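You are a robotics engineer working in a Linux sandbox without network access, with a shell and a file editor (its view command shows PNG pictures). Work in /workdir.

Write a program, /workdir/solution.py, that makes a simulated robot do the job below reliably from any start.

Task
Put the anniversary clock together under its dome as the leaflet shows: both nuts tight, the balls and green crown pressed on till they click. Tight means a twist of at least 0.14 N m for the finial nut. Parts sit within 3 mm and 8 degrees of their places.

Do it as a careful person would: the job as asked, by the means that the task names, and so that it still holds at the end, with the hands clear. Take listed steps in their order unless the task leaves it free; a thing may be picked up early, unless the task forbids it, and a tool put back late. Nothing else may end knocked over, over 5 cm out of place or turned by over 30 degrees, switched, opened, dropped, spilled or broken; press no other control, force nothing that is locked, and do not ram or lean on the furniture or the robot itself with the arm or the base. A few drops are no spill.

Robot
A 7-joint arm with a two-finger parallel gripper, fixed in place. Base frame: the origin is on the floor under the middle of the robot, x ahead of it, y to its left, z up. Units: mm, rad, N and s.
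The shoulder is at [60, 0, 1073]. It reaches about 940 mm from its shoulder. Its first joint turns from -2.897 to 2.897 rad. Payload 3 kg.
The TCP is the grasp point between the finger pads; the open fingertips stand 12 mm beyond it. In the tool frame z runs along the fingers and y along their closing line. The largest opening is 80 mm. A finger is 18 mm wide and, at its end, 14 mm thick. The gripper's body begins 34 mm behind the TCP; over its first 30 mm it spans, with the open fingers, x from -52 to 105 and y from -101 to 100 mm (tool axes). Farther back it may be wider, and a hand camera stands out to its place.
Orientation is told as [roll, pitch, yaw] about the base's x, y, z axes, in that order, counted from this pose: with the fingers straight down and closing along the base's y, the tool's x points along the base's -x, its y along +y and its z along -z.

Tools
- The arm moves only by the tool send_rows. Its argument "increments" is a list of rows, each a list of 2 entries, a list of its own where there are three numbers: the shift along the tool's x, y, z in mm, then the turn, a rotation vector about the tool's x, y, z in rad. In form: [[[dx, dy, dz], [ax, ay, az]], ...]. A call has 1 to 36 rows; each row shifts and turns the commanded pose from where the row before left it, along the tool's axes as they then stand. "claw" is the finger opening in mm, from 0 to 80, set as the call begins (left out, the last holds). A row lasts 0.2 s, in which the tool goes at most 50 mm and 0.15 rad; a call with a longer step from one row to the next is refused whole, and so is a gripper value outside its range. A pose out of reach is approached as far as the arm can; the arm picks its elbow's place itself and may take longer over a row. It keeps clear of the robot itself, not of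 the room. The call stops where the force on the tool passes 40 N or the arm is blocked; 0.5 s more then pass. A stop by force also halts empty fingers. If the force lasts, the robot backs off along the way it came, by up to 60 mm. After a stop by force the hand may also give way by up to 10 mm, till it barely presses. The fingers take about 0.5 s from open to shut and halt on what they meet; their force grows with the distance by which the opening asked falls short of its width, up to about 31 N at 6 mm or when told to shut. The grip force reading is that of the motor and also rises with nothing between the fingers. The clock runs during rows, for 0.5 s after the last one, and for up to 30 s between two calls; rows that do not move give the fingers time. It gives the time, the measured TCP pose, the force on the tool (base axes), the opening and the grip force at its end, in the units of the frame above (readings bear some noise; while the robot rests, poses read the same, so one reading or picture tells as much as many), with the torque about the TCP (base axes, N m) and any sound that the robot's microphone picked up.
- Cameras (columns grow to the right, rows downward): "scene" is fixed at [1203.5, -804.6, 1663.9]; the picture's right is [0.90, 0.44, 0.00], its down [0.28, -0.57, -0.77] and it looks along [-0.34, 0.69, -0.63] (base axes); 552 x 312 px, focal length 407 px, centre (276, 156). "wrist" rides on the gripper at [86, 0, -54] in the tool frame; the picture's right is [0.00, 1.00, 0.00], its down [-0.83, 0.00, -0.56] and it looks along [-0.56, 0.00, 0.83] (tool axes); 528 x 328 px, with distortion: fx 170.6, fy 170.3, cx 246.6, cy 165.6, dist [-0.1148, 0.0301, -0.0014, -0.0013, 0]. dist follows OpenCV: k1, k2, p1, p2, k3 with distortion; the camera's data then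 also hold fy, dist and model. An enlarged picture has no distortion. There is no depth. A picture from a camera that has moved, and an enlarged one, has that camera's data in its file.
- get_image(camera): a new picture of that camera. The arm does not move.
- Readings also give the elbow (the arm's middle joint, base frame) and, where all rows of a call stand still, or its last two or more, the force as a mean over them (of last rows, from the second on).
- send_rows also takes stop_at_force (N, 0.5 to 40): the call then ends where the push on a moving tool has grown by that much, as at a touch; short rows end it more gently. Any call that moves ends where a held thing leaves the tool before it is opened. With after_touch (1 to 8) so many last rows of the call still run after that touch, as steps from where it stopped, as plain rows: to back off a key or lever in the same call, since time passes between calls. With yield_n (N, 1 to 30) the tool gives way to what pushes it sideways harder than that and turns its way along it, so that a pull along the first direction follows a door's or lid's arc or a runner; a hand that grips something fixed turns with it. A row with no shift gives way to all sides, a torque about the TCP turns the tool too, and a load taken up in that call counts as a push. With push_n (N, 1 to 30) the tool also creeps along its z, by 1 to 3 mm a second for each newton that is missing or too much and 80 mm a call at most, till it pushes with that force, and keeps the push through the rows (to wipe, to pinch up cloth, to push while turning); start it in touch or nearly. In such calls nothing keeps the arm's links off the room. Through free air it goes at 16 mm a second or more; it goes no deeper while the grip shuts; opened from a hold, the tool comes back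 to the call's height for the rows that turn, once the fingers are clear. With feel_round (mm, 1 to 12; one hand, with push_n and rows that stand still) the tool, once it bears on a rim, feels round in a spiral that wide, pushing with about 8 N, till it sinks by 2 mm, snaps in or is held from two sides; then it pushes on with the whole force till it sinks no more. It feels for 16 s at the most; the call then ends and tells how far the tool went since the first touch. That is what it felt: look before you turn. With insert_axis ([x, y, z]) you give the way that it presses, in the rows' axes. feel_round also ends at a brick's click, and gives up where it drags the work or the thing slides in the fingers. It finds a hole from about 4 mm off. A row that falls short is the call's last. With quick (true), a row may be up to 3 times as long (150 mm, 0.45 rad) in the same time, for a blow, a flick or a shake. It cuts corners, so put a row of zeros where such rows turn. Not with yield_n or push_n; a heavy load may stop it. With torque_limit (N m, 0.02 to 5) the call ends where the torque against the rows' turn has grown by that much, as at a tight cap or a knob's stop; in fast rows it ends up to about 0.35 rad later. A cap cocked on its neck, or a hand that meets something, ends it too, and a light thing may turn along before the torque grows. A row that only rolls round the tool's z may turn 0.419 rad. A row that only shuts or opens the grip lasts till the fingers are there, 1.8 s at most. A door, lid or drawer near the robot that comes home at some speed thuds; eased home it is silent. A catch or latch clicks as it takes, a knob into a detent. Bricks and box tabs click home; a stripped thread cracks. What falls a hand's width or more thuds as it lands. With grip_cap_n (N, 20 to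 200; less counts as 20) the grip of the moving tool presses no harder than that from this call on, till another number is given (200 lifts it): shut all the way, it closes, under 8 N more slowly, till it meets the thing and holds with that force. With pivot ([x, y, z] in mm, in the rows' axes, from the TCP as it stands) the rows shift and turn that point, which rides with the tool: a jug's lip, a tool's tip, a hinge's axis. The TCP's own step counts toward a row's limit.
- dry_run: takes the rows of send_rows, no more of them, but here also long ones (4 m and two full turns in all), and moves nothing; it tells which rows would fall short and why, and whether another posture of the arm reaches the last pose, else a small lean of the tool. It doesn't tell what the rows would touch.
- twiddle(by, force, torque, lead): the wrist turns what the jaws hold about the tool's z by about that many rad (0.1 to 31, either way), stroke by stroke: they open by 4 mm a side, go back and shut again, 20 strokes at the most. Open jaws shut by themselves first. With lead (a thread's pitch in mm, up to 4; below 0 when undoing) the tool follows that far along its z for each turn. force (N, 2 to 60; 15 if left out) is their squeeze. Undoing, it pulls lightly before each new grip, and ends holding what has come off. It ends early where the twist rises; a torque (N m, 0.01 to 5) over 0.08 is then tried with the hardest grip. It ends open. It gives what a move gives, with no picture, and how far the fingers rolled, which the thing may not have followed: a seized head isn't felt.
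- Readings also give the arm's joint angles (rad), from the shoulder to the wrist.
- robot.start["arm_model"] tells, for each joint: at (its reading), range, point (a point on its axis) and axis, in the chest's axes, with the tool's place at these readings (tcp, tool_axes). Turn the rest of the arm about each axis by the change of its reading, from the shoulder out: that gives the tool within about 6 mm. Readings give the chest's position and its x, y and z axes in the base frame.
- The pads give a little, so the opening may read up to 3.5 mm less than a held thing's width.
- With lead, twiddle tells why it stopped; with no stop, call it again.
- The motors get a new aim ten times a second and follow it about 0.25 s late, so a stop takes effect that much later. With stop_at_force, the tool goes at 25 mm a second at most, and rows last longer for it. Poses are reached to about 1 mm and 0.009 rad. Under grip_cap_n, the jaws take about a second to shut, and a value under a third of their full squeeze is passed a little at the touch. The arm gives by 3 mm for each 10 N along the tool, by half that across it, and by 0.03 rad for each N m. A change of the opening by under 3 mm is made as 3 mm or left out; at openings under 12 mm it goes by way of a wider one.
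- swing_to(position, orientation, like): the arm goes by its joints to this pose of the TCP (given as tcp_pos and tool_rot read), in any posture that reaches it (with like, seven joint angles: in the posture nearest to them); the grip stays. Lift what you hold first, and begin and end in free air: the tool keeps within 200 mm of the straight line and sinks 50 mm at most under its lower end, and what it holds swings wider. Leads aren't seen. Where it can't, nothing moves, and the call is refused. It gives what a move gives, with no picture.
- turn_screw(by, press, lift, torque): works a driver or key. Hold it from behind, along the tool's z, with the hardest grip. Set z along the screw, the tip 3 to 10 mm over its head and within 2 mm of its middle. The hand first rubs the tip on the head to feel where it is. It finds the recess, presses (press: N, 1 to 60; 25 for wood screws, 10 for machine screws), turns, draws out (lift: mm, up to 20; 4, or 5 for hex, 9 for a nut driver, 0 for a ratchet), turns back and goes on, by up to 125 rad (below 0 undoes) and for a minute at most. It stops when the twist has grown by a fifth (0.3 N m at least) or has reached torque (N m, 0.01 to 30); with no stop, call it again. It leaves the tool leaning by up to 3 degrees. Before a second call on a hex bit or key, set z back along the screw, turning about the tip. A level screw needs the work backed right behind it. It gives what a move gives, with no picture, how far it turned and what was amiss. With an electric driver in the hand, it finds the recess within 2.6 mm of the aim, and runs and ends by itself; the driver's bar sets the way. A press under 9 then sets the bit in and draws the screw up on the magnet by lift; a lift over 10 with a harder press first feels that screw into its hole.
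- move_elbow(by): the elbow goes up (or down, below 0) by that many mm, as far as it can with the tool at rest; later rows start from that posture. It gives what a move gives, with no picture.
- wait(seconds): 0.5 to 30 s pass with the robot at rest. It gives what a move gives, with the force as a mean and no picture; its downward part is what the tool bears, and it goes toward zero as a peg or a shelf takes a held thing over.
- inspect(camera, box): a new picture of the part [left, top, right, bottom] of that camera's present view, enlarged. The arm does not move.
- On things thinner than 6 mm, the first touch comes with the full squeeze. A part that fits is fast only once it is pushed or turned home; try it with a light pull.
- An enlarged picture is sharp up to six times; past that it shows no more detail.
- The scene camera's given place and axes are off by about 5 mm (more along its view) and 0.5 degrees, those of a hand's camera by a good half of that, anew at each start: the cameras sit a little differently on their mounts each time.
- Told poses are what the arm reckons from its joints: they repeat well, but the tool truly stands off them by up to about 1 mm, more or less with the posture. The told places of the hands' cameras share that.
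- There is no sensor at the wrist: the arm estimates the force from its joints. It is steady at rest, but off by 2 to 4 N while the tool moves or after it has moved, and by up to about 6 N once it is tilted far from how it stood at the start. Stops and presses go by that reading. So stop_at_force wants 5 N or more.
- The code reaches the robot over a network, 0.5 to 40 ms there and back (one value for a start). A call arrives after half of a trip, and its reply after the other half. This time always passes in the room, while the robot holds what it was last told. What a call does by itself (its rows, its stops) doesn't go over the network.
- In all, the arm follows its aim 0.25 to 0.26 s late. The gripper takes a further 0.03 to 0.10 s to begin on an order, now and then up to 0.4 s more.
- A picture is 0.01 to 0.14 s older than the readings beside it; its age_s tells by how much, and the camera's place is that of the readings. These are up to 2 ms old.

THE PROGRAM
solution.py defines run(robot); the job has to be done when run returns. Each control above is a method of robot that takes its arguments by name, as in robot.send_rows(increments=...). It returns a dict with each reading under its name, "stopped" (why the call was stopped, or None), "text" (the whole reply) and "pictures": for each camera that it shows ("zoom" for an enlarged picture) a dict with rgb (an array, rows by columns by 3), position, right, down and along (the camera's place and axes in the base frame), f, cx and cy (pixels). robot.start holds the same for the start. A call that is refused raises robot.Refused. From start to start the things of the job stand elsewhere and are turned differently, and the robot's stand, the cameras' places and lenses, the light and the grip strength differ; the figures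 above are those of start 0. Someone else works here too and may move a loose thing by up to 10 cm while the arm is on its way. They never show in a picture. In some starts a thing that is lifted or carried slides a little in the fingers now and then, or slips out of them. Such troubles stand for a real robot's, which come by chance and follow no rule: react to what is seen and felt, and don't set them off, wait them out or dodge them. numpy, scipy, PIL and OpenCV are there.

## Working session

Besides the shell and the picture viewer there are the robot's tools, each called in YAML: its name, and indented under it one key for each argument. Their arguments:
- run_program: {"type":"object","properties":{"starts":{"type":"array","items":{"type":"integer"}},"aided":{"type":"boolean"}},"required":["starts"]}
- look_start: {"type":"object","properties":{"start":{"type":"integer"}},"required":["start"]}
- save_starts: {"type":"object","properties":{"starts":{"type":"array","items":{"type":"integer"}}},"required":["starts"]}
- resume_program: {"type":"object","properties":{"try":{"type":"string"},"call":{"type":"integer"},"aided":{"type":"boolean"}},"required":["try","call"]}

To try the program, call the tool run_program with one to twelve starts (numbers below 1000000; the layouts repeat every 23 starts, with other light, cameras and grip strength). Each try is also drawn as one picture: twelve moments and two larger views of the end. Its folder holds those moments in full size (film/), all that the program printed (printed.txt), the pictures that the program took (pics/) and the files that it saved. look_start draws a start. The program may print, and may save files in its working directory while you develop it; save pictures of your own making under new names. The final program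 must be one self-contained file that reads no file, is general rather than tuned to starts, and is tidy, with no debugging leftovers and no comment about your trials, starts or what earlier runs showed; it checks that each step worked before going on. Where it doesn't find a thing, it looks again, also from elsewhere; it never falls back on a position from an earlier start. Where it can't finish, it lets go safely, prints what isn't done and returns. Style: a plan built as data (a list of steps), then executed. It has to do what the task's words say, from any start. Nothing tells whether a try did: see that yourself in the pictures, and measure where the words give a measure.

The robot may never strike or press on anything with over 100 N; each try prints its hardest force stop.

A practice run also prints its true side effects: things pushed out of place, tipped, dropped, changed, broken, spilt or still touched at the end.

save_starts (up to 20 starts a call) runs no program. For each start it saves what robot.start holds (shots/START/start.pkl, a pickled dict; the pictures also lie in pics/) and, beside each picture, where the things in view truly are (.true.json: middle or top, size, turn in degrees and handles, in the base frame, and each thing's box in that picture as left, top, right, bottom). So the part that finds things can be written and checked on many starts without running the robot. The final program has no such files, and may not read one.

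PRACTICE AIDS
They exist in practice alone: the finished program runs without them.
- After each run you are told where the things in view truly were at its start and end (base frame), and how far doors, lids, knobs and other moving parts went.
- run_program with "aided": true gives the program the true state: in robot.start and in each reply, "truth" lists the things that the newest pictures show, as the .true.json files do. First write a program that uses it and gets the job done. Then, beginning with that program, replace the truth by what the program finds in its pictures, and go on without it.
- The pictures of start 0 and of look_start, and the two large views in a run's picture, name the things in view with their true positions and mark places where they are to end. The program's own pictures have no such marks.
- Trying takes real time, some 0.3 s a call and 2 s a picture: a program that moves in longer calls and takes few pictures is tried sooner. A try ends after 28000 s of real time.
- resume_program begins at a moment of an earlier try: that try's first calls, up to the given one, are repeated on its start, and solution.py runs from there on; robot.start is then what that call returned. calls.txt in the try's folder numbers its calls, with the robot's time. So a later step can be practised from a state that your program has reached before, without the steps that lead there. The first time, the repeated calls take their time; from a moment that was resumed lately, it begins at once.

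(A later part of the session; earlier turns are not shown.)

```bash
cd /workdir && cat src/j_worker.py src/y_plan.py
```

```text
# ---------------------------------------------------------------------------
# Handling the parts
# ---------------------------------------------------------------------------

HARDEST_PUSH = 32.0
SIDE_GIVE = 0.18
TUMBLES = ((np.radians(66), 0), (np.radians(50), 3))
DEAR = 3.2
NUDGES = [(0, 0, 0), (0, 0, 0), 1.5 * X, -1.5 * X, 1.5 * Y, -1.5 * Y]
NUT_SEAT, NUT_ROLL, NUT_PITCH = 109.6, 12 * np.pi, 1.0
NUT_TWIST, FIRM_SQUEEZE = 0.2, 24.0


@dataclass
class Fitting:
    """How a kind of part goes on. places: in the carrier's frame. travel: the way down its pin or rod.
    catch: how far short of its place it may be let go. lower, finish: the skills that bring it there and make it fast.
    slides: how far it may be left to slide down a rod."""
    kind: Kind
    places: list
    travel: float
    catch: float
    lower: object
    finish: object
    carrier: Kind = BASE
    slides: tuple = (0,)


class Worker:
    def __init__(self, robot):
        self.arm, self.room = Arm(robot), Room()
        self.camera = Camera(robot, self.arm)
        self.planner = Planner(self.arm, self.camera, self.room)
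        self.eyes = Eyes(self.arm, self.camera, self.room, self.planner)
        self.clicks_before = 0

    # ----- taking and letting go -----

    def close_on(self, thing, hold, access):
        """Bring the fingers from the hover pose to a hold, and shut them."""
        arm, goal = self.arm, thing.pose @ hold.pose
        arm.follow([backed(goal, 25)], 20)
        goal = arm.trimmed(goal, backed(goal, 25))
        arm.follow([goal], 4, stop_at_force=TOUCH)
        if np.linalg.norm(arm.pose[:3, 3] - goal[:3, 3]) < 3:
            arm.grip(0)
            if arm.opening > max(hold.width - 6, 1.5) and arm.opening < hold.width + 3:
                return
            arm.grip(access.opening)
        arm.follow([backed(arm.aim, HOVER)], 15)
        raise Trouble(f"the fingers did not get hold of the {thing.kind.name}")

    def approach(self, access):
        """Go to the hover pose of an access, with the fingers ready for it."""
        self.arm.grip(access.opening)
        self.planner.travel(backed(access.pose, HOVER), access.angles)

    def take(self, thing, move):
        arm, room = self.arm, self.room
        self.approach(move.take)
        self.eyes.measure(thing)
        self.close_on(thing, move.hold, move.take)
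        aside = carry(inverse(arm.pose), (thing.pose @ move.hold.pose)[:3, 3])[1]
        room.held, room.grasp = thing, Hold(inverse(thing.pose) @ arm.pose @ frame(Y * aside), move.hold.width)
        thing.built = False
        arm.follow([raised(arm.aim, LIFT)], 12)
        self.check_grip()

    def check_grip(self):
        """Raise where the held thing has left the fingers."""
        thing = self.room.held
        if self.arm.opening < max(self.room.grasp.width - 8, 1.5):
            thing.pose = self.arm.pose @ inverse(self.room.grasp.pose)
            self.room.lose(thing)
            raise Trouble(f"the {thing.kind.name} slipped out of the fingers")

    def lower(self, goal, travel, beyond=1.0):
        """Lower the held part, slowly where it may meet something. Tells how far above the goal it came to rest."""
        arm, above = self.arm, raised(goal, travel + 4)
        arm.follow([above], 8, stop_at_force=TOUCH)
        aim = arm.trimmed(goal, above, inverse(self.room.grasp.pose)[:3, 3])
        for height, stride in ((travel + 4, 2), (travel - 7, 1.5), (12, 5), (-beyond, 1.5)):
            if arm.reply["stopped"]:
                break
            if -beyond <= height <= travel + 4 and (stride < 5 or travel > 25):
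                arm.follow([raised(aim, height)], stride, stop_at_force=TOUCH)
        reached = arm.pose[2, 3]
        if reached - arm.aim[2, 3] > 1:
            arm.follow([raised(arm.aim, reached - arm.aim[2, 3])])
        self.check_grip()
        return reached - goal[2, 3]

    def feel_on(self, goal, travel):
        """Let the tool feel the held part onto its pin. Tells how far above the goal it came to rest."""
        arm, above = self.arm, raised(goal, travel + 6)
        if arm.follow([above], 8, stop_at_force=TOUCH):
            aim = arm.trimmed(goal, above, inverse(self.room.grasp.pose)[:3, 3])
            arm.follow([raised(aim, travel + 2.5)], 2, stop_at_force=TOUCH)
        arm.feel()
        self.check_grip()
        return arm.pose[2, 3] - goal[2, 3]

    def let_go(self, opening):
        self.arm.grip(opening)
        self.room.held = None
        self.arm.follow([backed(self.arm.aim, HOVER)], 12)

    def put_down(self, move):
        """Stand the held thing on the table."""
        thing = self.room.held
        goal = move.seat.pose @ self.room.grasp.pose
        self.planner.travel(raised(goal, 40), move.put.angles)
        self.check_grip()
        self.lower(goal, 4, 2.0)
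        self.let_go(move.put.opening)
        thing.pose, thing.doubt = move.seat.pose, 4.0

    def put_aside(self, thing):
        """Move a loose thing to a free spot from where it is easier to take."""
        rest = min(thing.kind.rests, key=lambda turn: abs(turn[2, 2] - thing.pose[2, 2]))
        move = self.planner.move(thing, self.planner.table_seats(thing, rest), thing.kind.holds + pinches(thing))
        if move is not None:
            self.take(thing, move)
            self.put_down(move)
        return move is not None

    def clear_round(self, part):
        """Move aside the nearest loose part that may keep the hand from this one."""
        others = [other for other in self.eyes.neighbours(part) if other.kind.holds]
        for other in sorted(others, key=lambda other: distance_from(other, [part.middle])[0] - 0.5 * other.kind.shape.high[2]):
            self.eyes.measure(other, 2)
            if self.put_aside(other):
                return

    def empty_hand(self):
        """Put down whatever is in the hand."""
        thing = self.room.held
        if thing is not None:
            self.check_grip()
            thing.pose = self.arm.pose @ inverse(self.room.grasp.pose)
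            for rest in thing.kind.rests:
                seats = self.planner.table_seats(thing, rest)
                move = self.planner.move(thing, seats, [self.room.grasp])
                if move is not None:
                    return self.put_down(move)
            raise NoWay(f"there is no place to put the {thing.kind.name} down")

    def regain(self):
        """After a trouble: free the hand, and find what is lost."""
        self.empty_hand()
        while self.room.lost:
            self.arm.grip(80)
            self.eyes.find_again(self.room.lost[0])
            self.room.lost.pop(0)

    # ----- building parts in -----

    def free_seats(self, fitting):
        carrier = self.room.all(fitting.carrier)[0]
        taken = [thing.pose[:3, 3] for thing in self.room.all(fitting.kind) if thing.built]
        poses = [carrier.pose @ place for place in fitting.places]
        return [Seat(raised(pose, slide), fitting.travel - slide, slide / 40, slide) for pose in poses
                for slide in fitting.slides if all(gap(pose[:3, 3], point) > 12 for point in taken)]

    def best_move(self, part, seats):
        """The best move of a part to a seat. One that is the same at both ends is noted with the better end up."""
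        poses = [part.pose]
        if part.kind.either_way_up and part.tilt > 1:
            poses.append(part.pose @ frame(2 * part.kind.shape.middle, Y * np.pi))
        best, best_pose = None, part.pose
        for part.pose in poses:
            move = self.planner.move(part, seats, part.kind.holds)
            if move is not None and (best is None or move.cost < best.cost):
                best, best_pose = move, part.pose
        part.pose = best_pose
        return best

    def measured(self, kind):
        """The base or the pendulum with all that is fixed to it, newly measured."""
        group = self.room.group(kind)
        self.eyes.measure(group, 2)
        return group

    def fetch(self, kind, seats):
        """Take a part of this kind in a hold that suits one of the seats."""
        parts = self.room.loose(kind)
        moves = [self.best_move(part, seats) if len(parts) > 1 else None for part in parts]
        part = parts[np.argmin([move.cost if move else np.inf for move in moves])]
        self.eyes.measure(part, 2)
        move = self.best_move(part, seats)
        if (move is None or move.cost - move.seat.cost > DEAR) and self.put_aside(part):
            self.eyes.measure(part, 2)
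            move = self.best_move(part, seats)
        if move is None:
            self.clear_round(part)
            raise NoWay(f"there was no way to bring the {kind.name} to its place")
        self.take(part, move)
        self.eyes.check_held()
        return part, self.planner.move(part, seats, [self.room.grasp]) or move

    def bring(self, fitting):
        """Fetch a part and leave it on its pin or rod."""
        arm, room = self.arm, self.room
        carrier = self.measured(fitting.carrier)
        if fitting.kind is BALL:
            carrier = self.offer_pin(fitting, carrier)
        part, move = self.fetch(fitting.kind, self.free_seats(fitting))
        seat, place = move.seat, inverse(carrier.pose) @ move.seat.pose
        self.planner.travel(raised(seat.pose @ room.grasp.pose, seat.travel + 35), move.put.angles)
        self.clicks_before = arm.clicks
        for nudge in NUDGES[:1 if part.kind is BALL else None]:
            self.check_grip()
            self.eyes.check_held()
            self.eyes.measure(carrier)
            goal = shifted(carrier.pose @ place @ room.grasp.pose, nudge)
            if -4 < fitting.lower(self, goal, seat.travel) < fitting.catch:
                self.let_go(move.put.opening)
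                part.pose, part.built, part.doubt = raised(carrier.pose @ place, -seat.slide), True, 0.0
                return part
            arm.follow([raised(goal, seat.travel + 35)], 8)
        if part.kind is BALL:
            self.right_ball(part)
        raise Trouble(f"the {part.kind.name} did not go on")

    def assemble(self, fitting):
        waiting = [part for part in self.room.all(fitting.kind) if part.built and not part.fast]
        part = waiting[0] if waiting else self.bring(fitting)
        fitting.finish(self, part)
        part.fast = True

    def see_seated(self, part):
        """Check by eye that a part has gone all the way down."""
        height = self.eyes.height_over(part)
        if height > 2.5:
            self.ease_down(part, height)
            raise Trouble(f"the {part.kind.name} stood too high")

    def ease_down(self, part, height):
        """Take hold of a part that hangs on its pin or rod, and feel it further down."""
        seated, part.pose = part.pose, raised(part.pose, height)
        try:
            found = self.planner.reach(part, part.kind.holds)
            if found is not None:
                hold, access = found
                self.approach(access)
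                self.close_on(part, hold, access)
                self.arm.feel()
                self.let_go(access.opening)
        finally:
            part.pose = seated

    def press_home(self, part):
        """Push straight down on a part with the shut fingertips, giving way to side forces, till it clicks."""
        arm = self.arm
        height = self.eyes.height_over(part)
        if arm.clicks > self.clicks_before:
            return
        top = Z * (part.kind.shape.high[2] + max(height, 1.5) + 3)
        found = self.planner.reach(part, holds(top, 0, (0,), (12,)) + holds(top, 0, (0,), (12,), cost=0.3, asides=(-4, 4))
                                   + holds(top, 0, (-6, 6), (12,), cost=3))
        if found is None:
            raise NoWay(f"there is no way to press on the {part.kind.name}")
        goal = part.pose @ found[0].pose
        self.approach(found[1])
        arm.follow([raised(goal, 10)], 15)
        arm.follow([arm.trimmed(goal, raised(goal, 10))], 4, rest=2, stop_at_force=TOUCH)
        idle = arm.force
        for _ in range(30):
            push = arm.force - idle
            if arm.clicks > self.clicks_before or push[2] > HARDEST_PUSH or arm.reply["stopped"]:
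                break
            arm.follow([shifted(arm.aim, [*(SIDE_GIVE * push[:2]), -1.0])], rest=2)
        arm.follow([raised(goal, 4), backed(goal, HOVER)], 10)
        if arm.clicks == self.clicks_before:
            raise Trouble(f"the {part.kind.name} did not click")

    def screw_down(self, nut):
        """Run a nut down its rod from above, and draw it tight."""
        arm, room = self.arm, self.room
        nut.pose = raised(nut.pose, self.eyes.height_over(nut, 8))
        found = self.planner.reach(nut, holds(Z * 6.4, 19, (0,), (7,)))
        if found is None:
            raise NoWay("there is no way to turn the nut")
        hold, access = found
        self.approach(access)
        self.close_on(nut, hold, access)
        rolled, tight = 0.0, False
        while not tight and rolled < NUT_ROLL + 25:
            reply = arm.call("twiddle", by=25 if rolled < 10 else 31, force=15, torque=NUT_TWIST, lead=NUT_PITCH)
            rolled += max(abs(reply["fingers rolled"]), 3)
            tight = "torque" in str(reply["stopped"]) and rolled > NUT_ROLL - 4
        if not tight:
            arm.call("twiddle", by=1.5, force=FIRM_SQUEEZE, torque=NUT_TWIST, lead=NUT_PITCH)
        arm.grip(access.opening)
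        arm.follow([raised(arm.aim, HOVER)], 12)
        nut.pose = raised(nut.pose, room.table + NUT_SEAT - nut.pose[2, 3])
        self.measured(BASE)
        if self.eyes.height_over(nut) > 2.5:
            raise Trouble("the nut did not run down")

    # ----- a ball that does not lie on its flat -----

    def tumble(self, ball, hole):
        """Take a ball and put it down again, turned so as to bring its hole as far down as one hold allows."""
        axis, tilt = unit(np.cross(hole, -Z)), angle_between(hole, -Z)
        ball.pose = frame([*ball.middle[:2], self.room.table + BALL_SHAPE.solids[0].radius - 8.3], Z * heading(hole))
        seats = [Seat(turned(turned(frame(spot + Z * 1.5), axis * min(tilt, most), spot + Z * 9.8), Z * yaw, spot), cost=cost)
                 for most, cost in TUMBLES for spot in self.planner.free_spots(ball) for yaw in np.radians(range(0, 360, 45))]
        move = self.planner.move(ball, seats, holds(Z * 8.3, 19, range(-39, 40, 3), (8,), (0, 180)))
        if move is None:
            return self.put_aside(ball)
        self.take(ball, move)
        self.put_down(move)
        ball.pose = frame([*ball.middle[:2], self.room.table])

    def right_ball(self, ball):
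        """Put the held ball down in the open, and turn it over till its hole shows from no side."""
        self.empty_hand()
        for _ in range(5):
            hole = self.eyes.hole_of(ball)
            if hole is None:
                return
            self.tumble(ball, hole)

    # ----- the pendulum's turn -----

    def pendulum_yaw(self):
        base, pendulum = self.room.all(BASE)[0], self.room.all(PENDULUM)[0]
        return heading((inverse(base.pose) @ pendulum.pose)[:3, 0])

    def turn_pendulum(self, pendulum, angle):
        """Turn the pendulum on its pin by its head, with the hand's width passing between the rods."""
        arm, room, planner = self.arm, self.room, self.planner
        head = room.all(PENDULUM)[0]
        choices = holds(Z * 48, 14.7, (0, -12, 12), (6,), np.degrees(np.array([0, np.pi]) - self.pendulum_yaw() - angle / 2))
        ways = [[turned(head.pose @ hold.pose, Z * share * angle, head.pose[:3, 3]) for share in np.linspace(0, 1, 7)]
                for hold in choices]
        others = planner.obstacles(*pendulum.members)
        for hold, way, cost in zip(choices, ways, planner.postures(np.array(ways))[1].max(1)):
            hold.cost = cost + 10 * max(3 - min(others.clearance(hand_shape(28), pose) for pose in way), 0)
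        found = planner.reach(head, [hold for hold in choices if hold.cost < 20])
        if found is None:
            raise NoWay("there is no way to turn the pendulum")
        hold, access = found
        self.approach(access)
        self.eyes.measure(pendulum)
        self.close_on(head, hold, access)
        start = arm.aim
        arm.follow([turned(start, Z * share * angle, head.pose[:3, 3]) for share in np.linspace(0, 1, 16)[1:]], 25, rest=2)
        room.put(pendulum, turned(pendulum.pose, Z * turn_between(start, arm.aim)[2]))
        self.let_go(access.opening)
        return self.measured(PENDULUM)

    def offer_pin(self, fitting, pendulum):
        """Turn the pendulum till a bare pin stands where the hand gets at it between the rods."""
        def offered(angle):
            seats = [turned(seat.pose, Z * angle, pendulum.pose[:3, 3]) for seat in self.free_seats(fitting)]
            return any(self.planner.reach(Thing(BALL, pose), BALL.holds) for pose in seats)

        for _ in range(3):
            if offered(0):
                break
            askew = (self.pendulum_yaw() + np.pi / 4) % (np.pi / 2) - np.pi / 4
            pendulum = self.turn_pendulum(pendulum, (np.pi / 2 if offered(np.pi / 2) else -np.pi / 2) - askew)
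        return pendulum

    def square_pendulum(self):
        """Leave the pendulum's arms along and across the line of the rods."""
        self.measured(BASE)
        pendulum = self.measured(PENDULUM)
        for _ in range(3):
            askew = (self.pendulum_yaw() + np.pi / 4) % (np.pi / 2) - np.pi / 4
            if abs(askew) < np.radians(3):
                return
            pendulum = self.turn_pendulum(pendulum, -askew)
        raise Trouble("the pendulum stands askew")

    # ----- before and after -----

    def survey(self):
        self.eyes.survey()

    def make_room(self, fittings):
        """Move aside the parts that the growing clock would shut in."""
        room, clock = self.room, []
        for index, fitting in enumerate(fittings):
            gone = [thing for earlier in fittings[:index] for thing in room.loose(earlier.kind)]
            for part in room.loose(fitting.kind):
                if clock and distance_from(room.all(BASE)[0], [part.middle])[0] < 130:
                    present, room.things = room.things, room.standing(*gone) + clock
                    shut_in = self.planner.reach(part, part.kind.holds, LIFT) is None
                    room.things = present
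                    if shut_in:
                        self.eyes.measure(part, 2)
                        self.put_aside(part)
            clock += [Thing(fitting.kind, room.all(BASE)[0].pose @ place) for place in fitting.places]

    def stand_clear(self):
        self.arm.grip(80)
        self.eyes.overlook(self.arm.angles[0], 450)

    def give_up(self):
        """Let go of what is in the hand as safely as can be, and draw back."""
        try:
            self.empty_hand()
            self.stand_clear()
        except Trouble as trouble:
            print(f"could not stand clear: {trouble}")


# ---------------------------------------------------------------------------
# The plan, in the leaflet's order
# ---------------------------------------------------------------------------

ATTEMPTS = 8


def on_rods(height):
    return [frame((side * ROD_X, 0, height)) for side in (-1, 1)]


FIT_PENDULUM = Fitting(PENDULUM, [frame(Z * 34.7)], 25.3, 8, Worker.feel_on, Worker.see_seated)
FIT_BALL = Fitting(BALL, [quarter(k) @ frame((PIN_CIRCLE, 0, 4.9)) for k in range(4)], 9.4, 4.5,
                   Worker.lower, Worker.press_home, PENDULUM)
FIT_FOOT = Fitting(FOOT, on_rods(PLINTH_TOP), 90, 15, Worker.lower, Worker.see_seated, slides=(0, 25, 47, 60))
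FIT_PILLAR = Fitting(PILLAR, on_rods(43), 78, 15, Worker.lower, Worker.see_seated, slides=(0, 25, 50))
FIT_PLATFORM = Fitting(PLATFORM, [frame(Z * 105)], 16, 6, Worker.feel_on, Worker.see_seated)
FIT_NUT = Fitting(NUT, on_rods(116), 5, 3.6, Worker.feel_on, Worker.screw_down)
FIT_MOVEMENT = Fitting(MOVEMENT, [frame(Z * 109.6) @ quarter(k) for k in (0, 2)], 9.5, 4, Worker.feel_on, Worker.see_seated)
FIT_CROWN = Fitting(CROWN, [frame(Z * 183.6)], 8.2, 5, Worker.feel_on, Worker.press_home)
FIT_DOME = Fitting(DOME, [frame(Z * 22)], 195, 3, Worker.lower, Worker.see_seated)

PLAN = [
    ("find the parts", Worker.survey),
    ("make room round the base", Worker.make_room, [FIT_FOOT, FIT_PILLAR, FIT_PLATFORM, FIT_NUT, FIT_MOVEMENT, FIT_CROWN]),
    ("put the pendulum on the centre pin", Worker.assemble, FIT_PENDULUM),
    *[(f"press ball {number} onto the pendulum", Worker.assemble, FIT_BALL) for number in (1, 2, 3, 4)],
    ("square the pendulum", Worker.square_pendulum),
    *[(f"put foot {number} on its rod", Worker.assemble, FIT_FOOT) for number in (1, 2)],
    *[(f"put pillar {number} on its rod", Worker.assemble, FIT_PILLAR) for number in (1, 2)],
    ("lay the platform on the pillars", Worker.assemble, FIT_PLATFORM),
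    *[(f"screw nut {number} tight", Worker.assemble, FIT_NUT) for number in (1, 2)],
    ("stand the movement on the platform", Worker.assemble, FIT_MOVEMENT),
    ("press the crown onto the movement", Worker.assemble, FIT_CROWN),
    ("set the dome over the clock", Worker.assemble, FIT_DOME),
    ("stand clear", Worker.stand_clear),
]


def carry_out(worker, name, action, *arguments):
    """Do one step, trying again after a trouble. Tells whether it is done."""
    for _ in range(ATTEMPTS):
        try:
            worker.regain()
            action(worker, *arguments)
            print(f"done: {name}")
            return True
        except Trouble as trouble:
            print(f"trouble ({name}): {trouble}")
    return False


def run(robot):
    worker = Worker(robot)
    for index, step in enumerate(PLAN):
        if not carry_out(worker, *step):
            worker.give_up()
            print("not done: " + "; ".join(name for name, *_ in PLAN[index:]))
            return
```

```bash
cd /workdir && sed -n 125,210p src/f_room.py; sed -n 1,32p src/g_planner.py; cat src/e_camera.py src/i_eyes.py
```

```text
    return found


class Room:
    """The things on the table, and the one in the hand with the hold on it."""

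    def __init__(self):
        self.table = 740.0
        self.things, self.lost = [], []
        self.bare_points = np.zeros((0, 3))
        self.held, self.grasp = None, None

    def all(self, kind):
        return [thing for thing in self.things if thing.kind is kind]

    def loose(self, kind):
        return [thing for thing in self.all(kind) if not thing.built]

    def built(self):
        return [thing for thing in self.things if thing.built]

    def missing(self, kinds):
        return [kind for kind in kinds if len(self.all(kind)) < kind.count]

    def standing(self, *without):
        return [thing for thing in self.things if thing is not self.held and thing not in without]

    def group(self, kind):
        """As one thing: the pendulum with its balls, or the base with all that is fixed to it."""
        root = self.all(kind)[0]
        members = [thing for thing in self.built()
                   if (thing.kind in (PENDULUM, BALL)) == (kind is PENDULUM) and thing.kind is not DOME]
        pieces = [(thing.kind.shape, inverse(root.pose) @ thing.pose) for thing in members]
        shape = Shape([solid for shape, pose in pieces for solid in placed(shape.solids, pose)],
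                      [mark for shape, pose in pieces for mark in placed(shape.marks, pose)], kind.shape.step)
        return Thing(replace(kind, shape=shape), root.pose, built=True, members=tuple(members))

    def put(self, thing, pose):
        """Note a new pose. A group takes its members along, and the base all that is built on it."""
        change = pose @ inverse(thing.pose)
        riders = self.built() if any(member.kind is BASE for member in thing.members) else thing.members
        for rider in riders:
            rider.pose = change @ rider.pose
        thing.pose = pose

    def lose(self, thing):
        """Note that a thing is not where it was thought to be."""
        self.lost.append(thing)
        if thing in self.things:
            self.things.remove(thing)
        if thing is self.held:
            self.held = None


class Obstacles:
    """Things and the table, as something to keep clear of."""

    FAR = 25.0

    def __init__(self, things, table, berth=lambda thing: thing.kind.berth + thing.doubt):
        self.table = table
        self.things = [(thing.middle, thing.kind.shape.radius, carry(thing.pose, thing.kind.shape.skin), berth(thing))
                       for thing in things]

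    def clearance(self, shape, pose):
        """The least gap between the shape at this pose and the things."""
        middle, least = carry(pose, shape.middle), self.FAR
        for centre, radius, skin, berth in self.things:
            if np.linalg.norm(centre - middle) < shape.radius + radius + berth + self.FAR:
                least = min(least, shape.outside(pose, skin, least + berth).min() - berth)
        return least

    def headroom(self, shape, poses):
        """The gap between the shape and the table at each pose, less an allowance for errors in its turn."""
        corners = np.concatenate(shape.hulls)
        heights = poses[..., 2, :3] @ corners.T + poses[..., 2, 3:] - 0.025 * np.linalg.norm(corners, axis=1)
        return heights.min(-1) - self.table

    def link_clearance(self, links):
        """The least gap between the forearm, given as points, and the table or the things."""
        least = links[..., 2].min() - self.table
        for centre, radius, skin, berth in self.things:
            near = links[np.linalg.norm(links - centre, axis=-1) < radius + LINK_RADIUS + berth + self.FAR]
            if len(near):
                least = min(least, cdist(near, skin[::4]).min() - berth)
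        return least - LINK_RADIUS


# ---------------------------------------------------------------------------
# Planning: holds, viewpoints and routes
# ---------------------------------------------------------------------------

HOVER, LIFT, WAY_GAP, CRUISE = 70.0, 50.0, 18.0, 100.0
TOUCH = 8.0


@dataclass(eq=False)
class Seat:
    """Where a part is to be let go, from how high it has to come straight down, and how far it then slides by itself."""
    pose: np.ndarray
    travel: float = 0.0
    cost: float = 0.0
    slide: float = 0.0


@dataclass(eq=False)
class Access:
    """How the hand gets at a part: its pose and opening, and the arm's posture."""
    pose: np.ndarray
    angles: np.ndarray
    opening: float
    cost: float


@dataclass(eq=False)
class Move:
    hold: Hold
    seat: Seat


# ---------------------------------------------------------------------------
# The hand's camera
# ---------------------------------------------------------------------------

class Camera:
    """Takes pictures from the hand, and learns how the camera truly sits on its mount."""

    SMALLEST_BOX = 88

    def __init__(self, robot, arm):
        self.robot, self.arm = robot, arm
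        self.lens = View(robot.start["pictures"]["wrist"])
        self.mounts = [inverse(arm.pose) @ self.lens.told]
        self.error = np.eye(4)
        self.finger_sightings = []

    @property
    def mount(self):
        """The camera's told pose in the tool's frame, as a mean over all readings."""
        mounts = np.array(self.mounts)
        return frame(mounts[:, :3, 3].mean(0), Rotation.from_matrix(mounts[:, :3, :3]).mean().as_matrix())

    def tool_in(self, view):
        return view.told @ inverse(self.mount)

    def take(self, box=None):
        """The whole picture, or a box of it enlarged."""
        if box is None:
            picture = self.robot.get_image(camera="wrist")["pictures"]["wrist"]
        else:
            picture = self.robot.inspect(camera="wrist", box=[int(edge) for edge in box])["pictures"]["zoom"]
        view = View(picture, self.error)
        if box is None:
            self.mounts.append(inverse(self.arm.pose) @ view.told)
        tool = self.tool_in(view)
        view.screens = [(PALM, tool)] + [(finger, tool @ frame(Y * side * self.arm.opening / 2))
                                         for side, finger in FINGERS.items()]
        return view

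    def pixels_from(self, tool, points):
        self.lens.pose = tool @ self.mount @ self.error
        return self.lens.project(points)

    def aimed_at(self, points, border=8):
        """An enlarged picture of the part of the view that holds these points."""
        pixels = np.clip(self.pixels_from(self.arm.pose, points), 0, self.lens.size)
        low, high = pixels.min(0) - border, pixels.max(0) + border
        form = self.lens.size / self.lens.size[0]
        size = np.minimum(form * max(((high - low) / form).max(), self.SMALLEST_BOX), self.lens.size)
        corner = np.clip((low + high - size) / 2, 0, self.lens.size - size)
        return self.take([*corner, *(corner + size)])

    def sight_fingers(self):
        """Picture the empty fingers as they now stand."""
        for side, finger in FINGER_LINES.items():
            place = frame(Y * side * self.arm.opening / 2)
            view = self.aimed_at(carry(self.arm.pose @ place, finger.hulls[0]), 20)
            view.screens = []
            self.finger_sightings.append((view, finger, self.tool_in(view) @ place))

    def find_fingers(self):
        """A first value for the mount's error: the shift that lays the fingers' lines on their edges."""
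        shifts = grid(*[np.arange(-7, 7.1, 0.5)] * 2, np.arange(-9, 9.1, 0.75))
        support = sum(edge_support(finger, pose, [view], -shifts @ view.pose[:3, :3].T, 0.3)
                      for view, finger, pose in self.finger_sightings)
        self.error = self.error @ frame(shifts[np.argmax(support)])

    def calibrate(self, base_pose=np.eye(4), base_views=()):
        """Fit the mount's error, and with it the base's pose, to the edges of the fingers and the base."""
        freedom = np.array([2, 2, 2, 0.004, 0.004, 0.004, 5, 5, 5, 0.05])
        gone = np.r_[np.zeros(3), turn_between(np.eye(4), self.error), np.zeros(4)] / freedom
        for reach in np.repeat((1.0, 0.5, 0.25), 3):
            equations = []
            for view, shape, pose in self.finger_sightings + [(view, BASE_SHAPE, base_pose) for view in base_views]:
                view.pose, loose = view.told @ self.error, shape is BASE_SHAPE
                rows, misses, weights = edge_equations(view, shape, pose, own_outline(view, shape, pose),
                                                       reach * (2 if loose else 1), view.eye, 100)
                spin = rows[:, 5] + np.cross(view.eye - pose[:3, 3], rows[:, :3])[:, 2]
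                rows = np.c_[-rows @ np.kron(np.eye(2), view.pose[:3, :3]), loose * np.c_[rows[:, :3], spin]]
                equations.append((rows * freedom, misses, weights))
            step = damped_step(*joined(equations), gone)
            gone, step = gone + step, step * freedom
            self.error = self.error @ frame(step[:3], step[3:6])
            base_pose = shifted(turned(base_pose, Z * step[9]), step[6:9])
        return base_pose


# ---------------------------------------------------------------------------
# Looking: over the whole table, and at single things from close by
# ---------------------------------------------------------------------------

AGREES = 0.25
OVERVIEW_HEIGHT = 390.0
OVERVIEW_BOXES = [(left, top, left + 200, top + 124) for left in (47, 247) for top in (0, 120)]


class Eyes:
    def __init__(self, arm, camera, room, planner):
        self.arm, self.camera, self.room, self.planner = arm, camera, room, planner
        self.foot = np.array([*arm.joints.shoulder[:2], room.table])
        self.sector = self.table_sector(View(arm.robot.start["pictures"]["scene"]))

    def table_sector(self, view):
        """The first and last heading from the robot under which the table, the bluest thing there, lies in reach."""
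        headings = np.radians(np.arange(-150, 151, 2))
        pixels = view.project(self.foot + np.arange(350, 901, 25)[:, None] * np.array([[level(way)] for way in headings]))
        blue = sample(view.tones, pixels)[..., 1] < np.percentile(view.tones[..., 1], 8) + 0.13
        found = headings[(blue & view.shows(pixels)).mean(1) > 0.25]
        return (found.min(), found.max()) if len(found) > 15 else (headings.min(), headings.max())

    def overlook(self, way, distance):
        self.planner.travel(hand_at(self.foot + level(way) * distance + Z * OVERVIEW_HEIGHT, way, 0.3))
        self.camera.take()

    def chart(self, first, last, distance):
        """Picture the table from a row of high viewpoints between two headings."""
        ways = np.linspace(first, last, int(np.ceil((last - first) / 0.45)) + 1)
        views = []
        for way in ways if self.arm.angles[0] < ways.mean() else ways[::-1]:
            self.overlook(way, distance)
            views += [self.camera.take(box) for box in OVERVIEW_BOXES]
        return Chart(views, table_tones(views), self.room.table)

    def charts(self, near=None):
        """Charts from ever other viewpoints, the first round a given point, each with the score to ask for in it."""
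        if near is not None:
            way = heading(near - self.foot)
            yield self.chart(way - 0.25, way + 0.25, np.clip(gap(near, self.foot) - 30, 400, 680)), 1.0
        for inset, distance in ((0.2, 585), (0.05, 690), (0.35, 450)):
            yield self.chart(self.sector[0] + inset, self.sector[1] - inset, distance), 0.65

    def survey(self):
        """Learn how the camera sits, and find everything on the table."""
        arm, camera, room = self.arm, self.camera, self.room
        arm.follow([raised(arm.pose, max(room.table + OVERVIEW_HEIGHT - arm.pose[2, 3], 0))])
        self.overlook(np.mean(self.sector), 585)
        for opening in (24, 80):
            arm.grip(opening)
            camera.sight_fingers()
        camera.find_fingers()
        camera.calibrate()
        wanted = sum(SEARCH_ROUNDS, ())
        for chart, least in self.charts():
            search(chart, room, wanted, least)
            room.bare_points = max(room.bare_points, chart.bare_points(), key=len)
            if not room.missing(wanted):
                break
        if room.missing(PARTS):
            raise Trouble("not found: " + ", ".join(kind.name for kind in room.missing(PARTS)))
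        base = room.all(BASE)[0]
        views = [self.look_at(base) for _ in self.tour(base, 3, 260)]
        base.pose = camera.calibrate(self.locate(base, views)[0], views)
        base.built, base.fast, base.doubt = True, True, 0.0
        for thing in room.standing(base):
            thing.pose = raised(thing.pose, base.pose[2, 3] - room.table)
        room.table = base.pose[2, 3]

    def find_again(self, thing):
        """Search for a lost thing, first where it last was."""
        room = self.room
        for chart, least in self.charts(thing.middle):
            if thing.members:
                clock = room.group(BASE)
                chart.cover(room.standing(*room.built()))
                score, found = max(candidates(chart, clock.kind, room) or [(0, None)], key=lambda entry: entry[0])
                if score > least:
                    twins = [found.pose @ quarter(k) for k in (0, 2)]
                    room.put(clock, min(twins, key=lambda pose: angle_between(pose[:3, 0], clock.pose[:3, 0])))
                    return
            else:
                search(chart, room, [thing.kind], least)
                if not room.missing([thing.kind]):
                    return
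        raise Trouble(f"the {thing.kind.name} can't be found")

    def tour(self, thing, count, distance=None, **options):
        """Take the hand to some viewpoints on the thing, pausing at each."""
        viewpoints = self.planner.viewpoints(thing, distance or 150 + 1.2 * thing.kind.shape.radius, **options)
        for pose, angles in itertools.islice(viewpoints, count + 4):
            try:
                self.planner.travel(pose, angles)
            except NoWay:
                continue
            yield pose
            count -= 1
            if not count:
                return

    def look_at(self, thing, border=12):
        """An enlarged picture of the thing from where the hand is."""
        view = self.camera.aimed_at(thing.corners, border)
        if self.room.held:
            self.room.held.pose = self.camera.tool_in(view) @ inverse(self.room.grasp.pose)
        view.screens += [(other.kind.shape, other.pose) for other in self.room.things
                         if other is not thing and other not in thing.members and other.kind is not DOME]
        return view

    def in_sight(self, thing):
        points = carry(thing.pose, thing.kind.shape.skin[::5])
        return self.camera.lens.shows(self.camera.pixels_from(self.arm.pose, points)).mean() > (
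            0.2 if thing.kind is LEAFLET else 0.6)

    def neighbours(self, thing):
        """The loose things that the hand comes near when it takes this one."""
        return [other for other in self.room.standing(thing, *self.room.built())
                if distance_from(other, [thing.middle])[0] < (125 if other.kind.shape.high[2] > 40 else 45)]

    def locate(self, thing, views):
        """The pose near its present one in which a standing thing suits the pictures best, and how well each agrees."""
        shape, pose = thing.looks, thing.pose
        spin = 1.0 * (thing.kind.turns < ROUND or thing.tilt > 0.1)
        sink, lean = (0.7 if thing.built or thing.kind is BASE else 0.3), 0.0
        if thing.kind is PLATFORM and not thing.built and props_under(thing, self.room.things):
            sink, lean = 2.0, 0.05
        elif any(member.kind is PENDULUM for member in thing.members):
            pose, lean = frame(pose[:3, 3], Z * heading(pose[:3, 0])), 0.01
        pose = best_match(shape, swung(pose, Z, thing.middle, 1.3 / shape.radius, 4 if spin else 0), views,
                          flat_grid(8, 0.5), 0.7 if len(views) > 1 else 0.4)
        slips = [own_slip(shape, pose, view) for view in views] if len(views) > 1 else None
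        return refine(shape, pose, views, [3, 3, sink, lean, lean, spin * 3 / shape.radius], reaches=(0.8, 0.5, 0.3),
                      slips=slips, slacks=[0.6] * len(views) if slips else None)

    def measure(self, thing, viewpoints=0):
        """Measure a thing and its neighbours from some new viewpoints, or else from where the hand is."""
        watched = {other: [] for other in [thing] + self.neighbours(thing)}
        for _ in self.tour(thing, viewpoints) if viewpoints else [None]:
            for other, views in watched.items():
                if other is thing or self.in_sight(other):
                    views.append(self.look_at(other))
        if not watched[thing]:
            raise NoWay(f"there is no view of the {thing.kind.name}")
        gone = [other for other, views in watched.items() if views and not self.update(other, views)]
        for other in gone:
            self.room.lose(other)
        if gone:
            raise Trouble(f"the {gone[0].kind.name} is not where it was")

    def update(self, thing, views):
        """Note the pose that the pictures give. Tells whether they show the thing there."""
        views = [view for view in views if len(view.outline(thing.looks, thing.pose)[0]) > 25]
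        if not views:
            return True
        pose, supports = self.locate(thing, views)
        if supports[-1] < AGREES and np.mean(supports) < 1.5 * AGREES:
            return False
        self.room.put(thing, pose)
        thing.doubt = min(thing.doubt, 0.5 if len(views) > 1 else 1.5)
        return True

    def check_held(self):
        """Measure how the held part sits in the fingers: it may have slid down or swung about the closing line."""
        thing = self.room.held
        thing.pose = self.arm.pose @ inverse(self.room.grasp.pose)
        view = self.look_at(thing, 20)
        shape, tool = thing.kind.shape, self.camera.tool_in(view)
        pads, closing = carry(tool, Z * 3.5), tool[:3, 1]
        slides = np.arange(-10, 14, 0.4)[:, None] * unit(closing * closing[2] - Z)
        swing, best = 0.05 * (thing.kind is not BALL), (AGREES, None)
        for count in (4, 20) if swing else (0,):
            pose = best_match(shape, swung(thing.pose, closing, pads, min(1.2 / shape.radius, 0.06), count), [view], slides, 0.3)
            pose, (support,) = refine(shape, pose, [view], [2, 0.2, 2, swing / 10, swing, swing / 10], tool[:3, :3], pads)
            best = max(best, (support, pose), key=lambda entry: entry[0])
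            if support > 0.62:
                break
        if best[1] is not None:
            thing.pose, self.room.grasp = best[1], Hold(inverse(best[1]) @ tool, self.room.grasp.width)

    def height_over(self, part, highest=12.0):
        """How far above its noted pose a built-in part shows. Raises where it doesn't show there at all."""
        shape, views = part.kind.shape, [self.look_at(part, 20)]
        shifts = grid(*[np.arange(-1, 1.1, 0.5)] * 2, np.arange(-3, highest + 0.1, 0.5))
        for _ in itertools.chain([None], self.tour(part, 2)):
            views += [] if _ is None else [self.look_at(part, 20)]
            pose = best_match(shape, [part.pose], views[-2:], shifts, 0.3)
            height = pose[2, 3] - part.pose[2, 3]
            support = edge_support(shape, pose, views[-2:])[0]
            if support > AGREES and (abs(height) < 1.6 or len(views) > 2):
                return height
        self.room.lose(part)
        raise Trouble(f"the {part.kind.name} is not on the clock")

    def hole_of(self, ball):
        """The way that a ball's hole points; None where it shows from no side."""
        self.measure(ball, 2)
        views = [self.look_at(ball) for _ in self.tour(ball, 2)]
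        views += [self.look_at(ball) for _ in self.tour(ball, 8, 200, pitches=(-0.2, -0.35), row=0.45)]
        hole, support = find_hole(ball.pose, views)
        return hole if support > 0.36 else None
```

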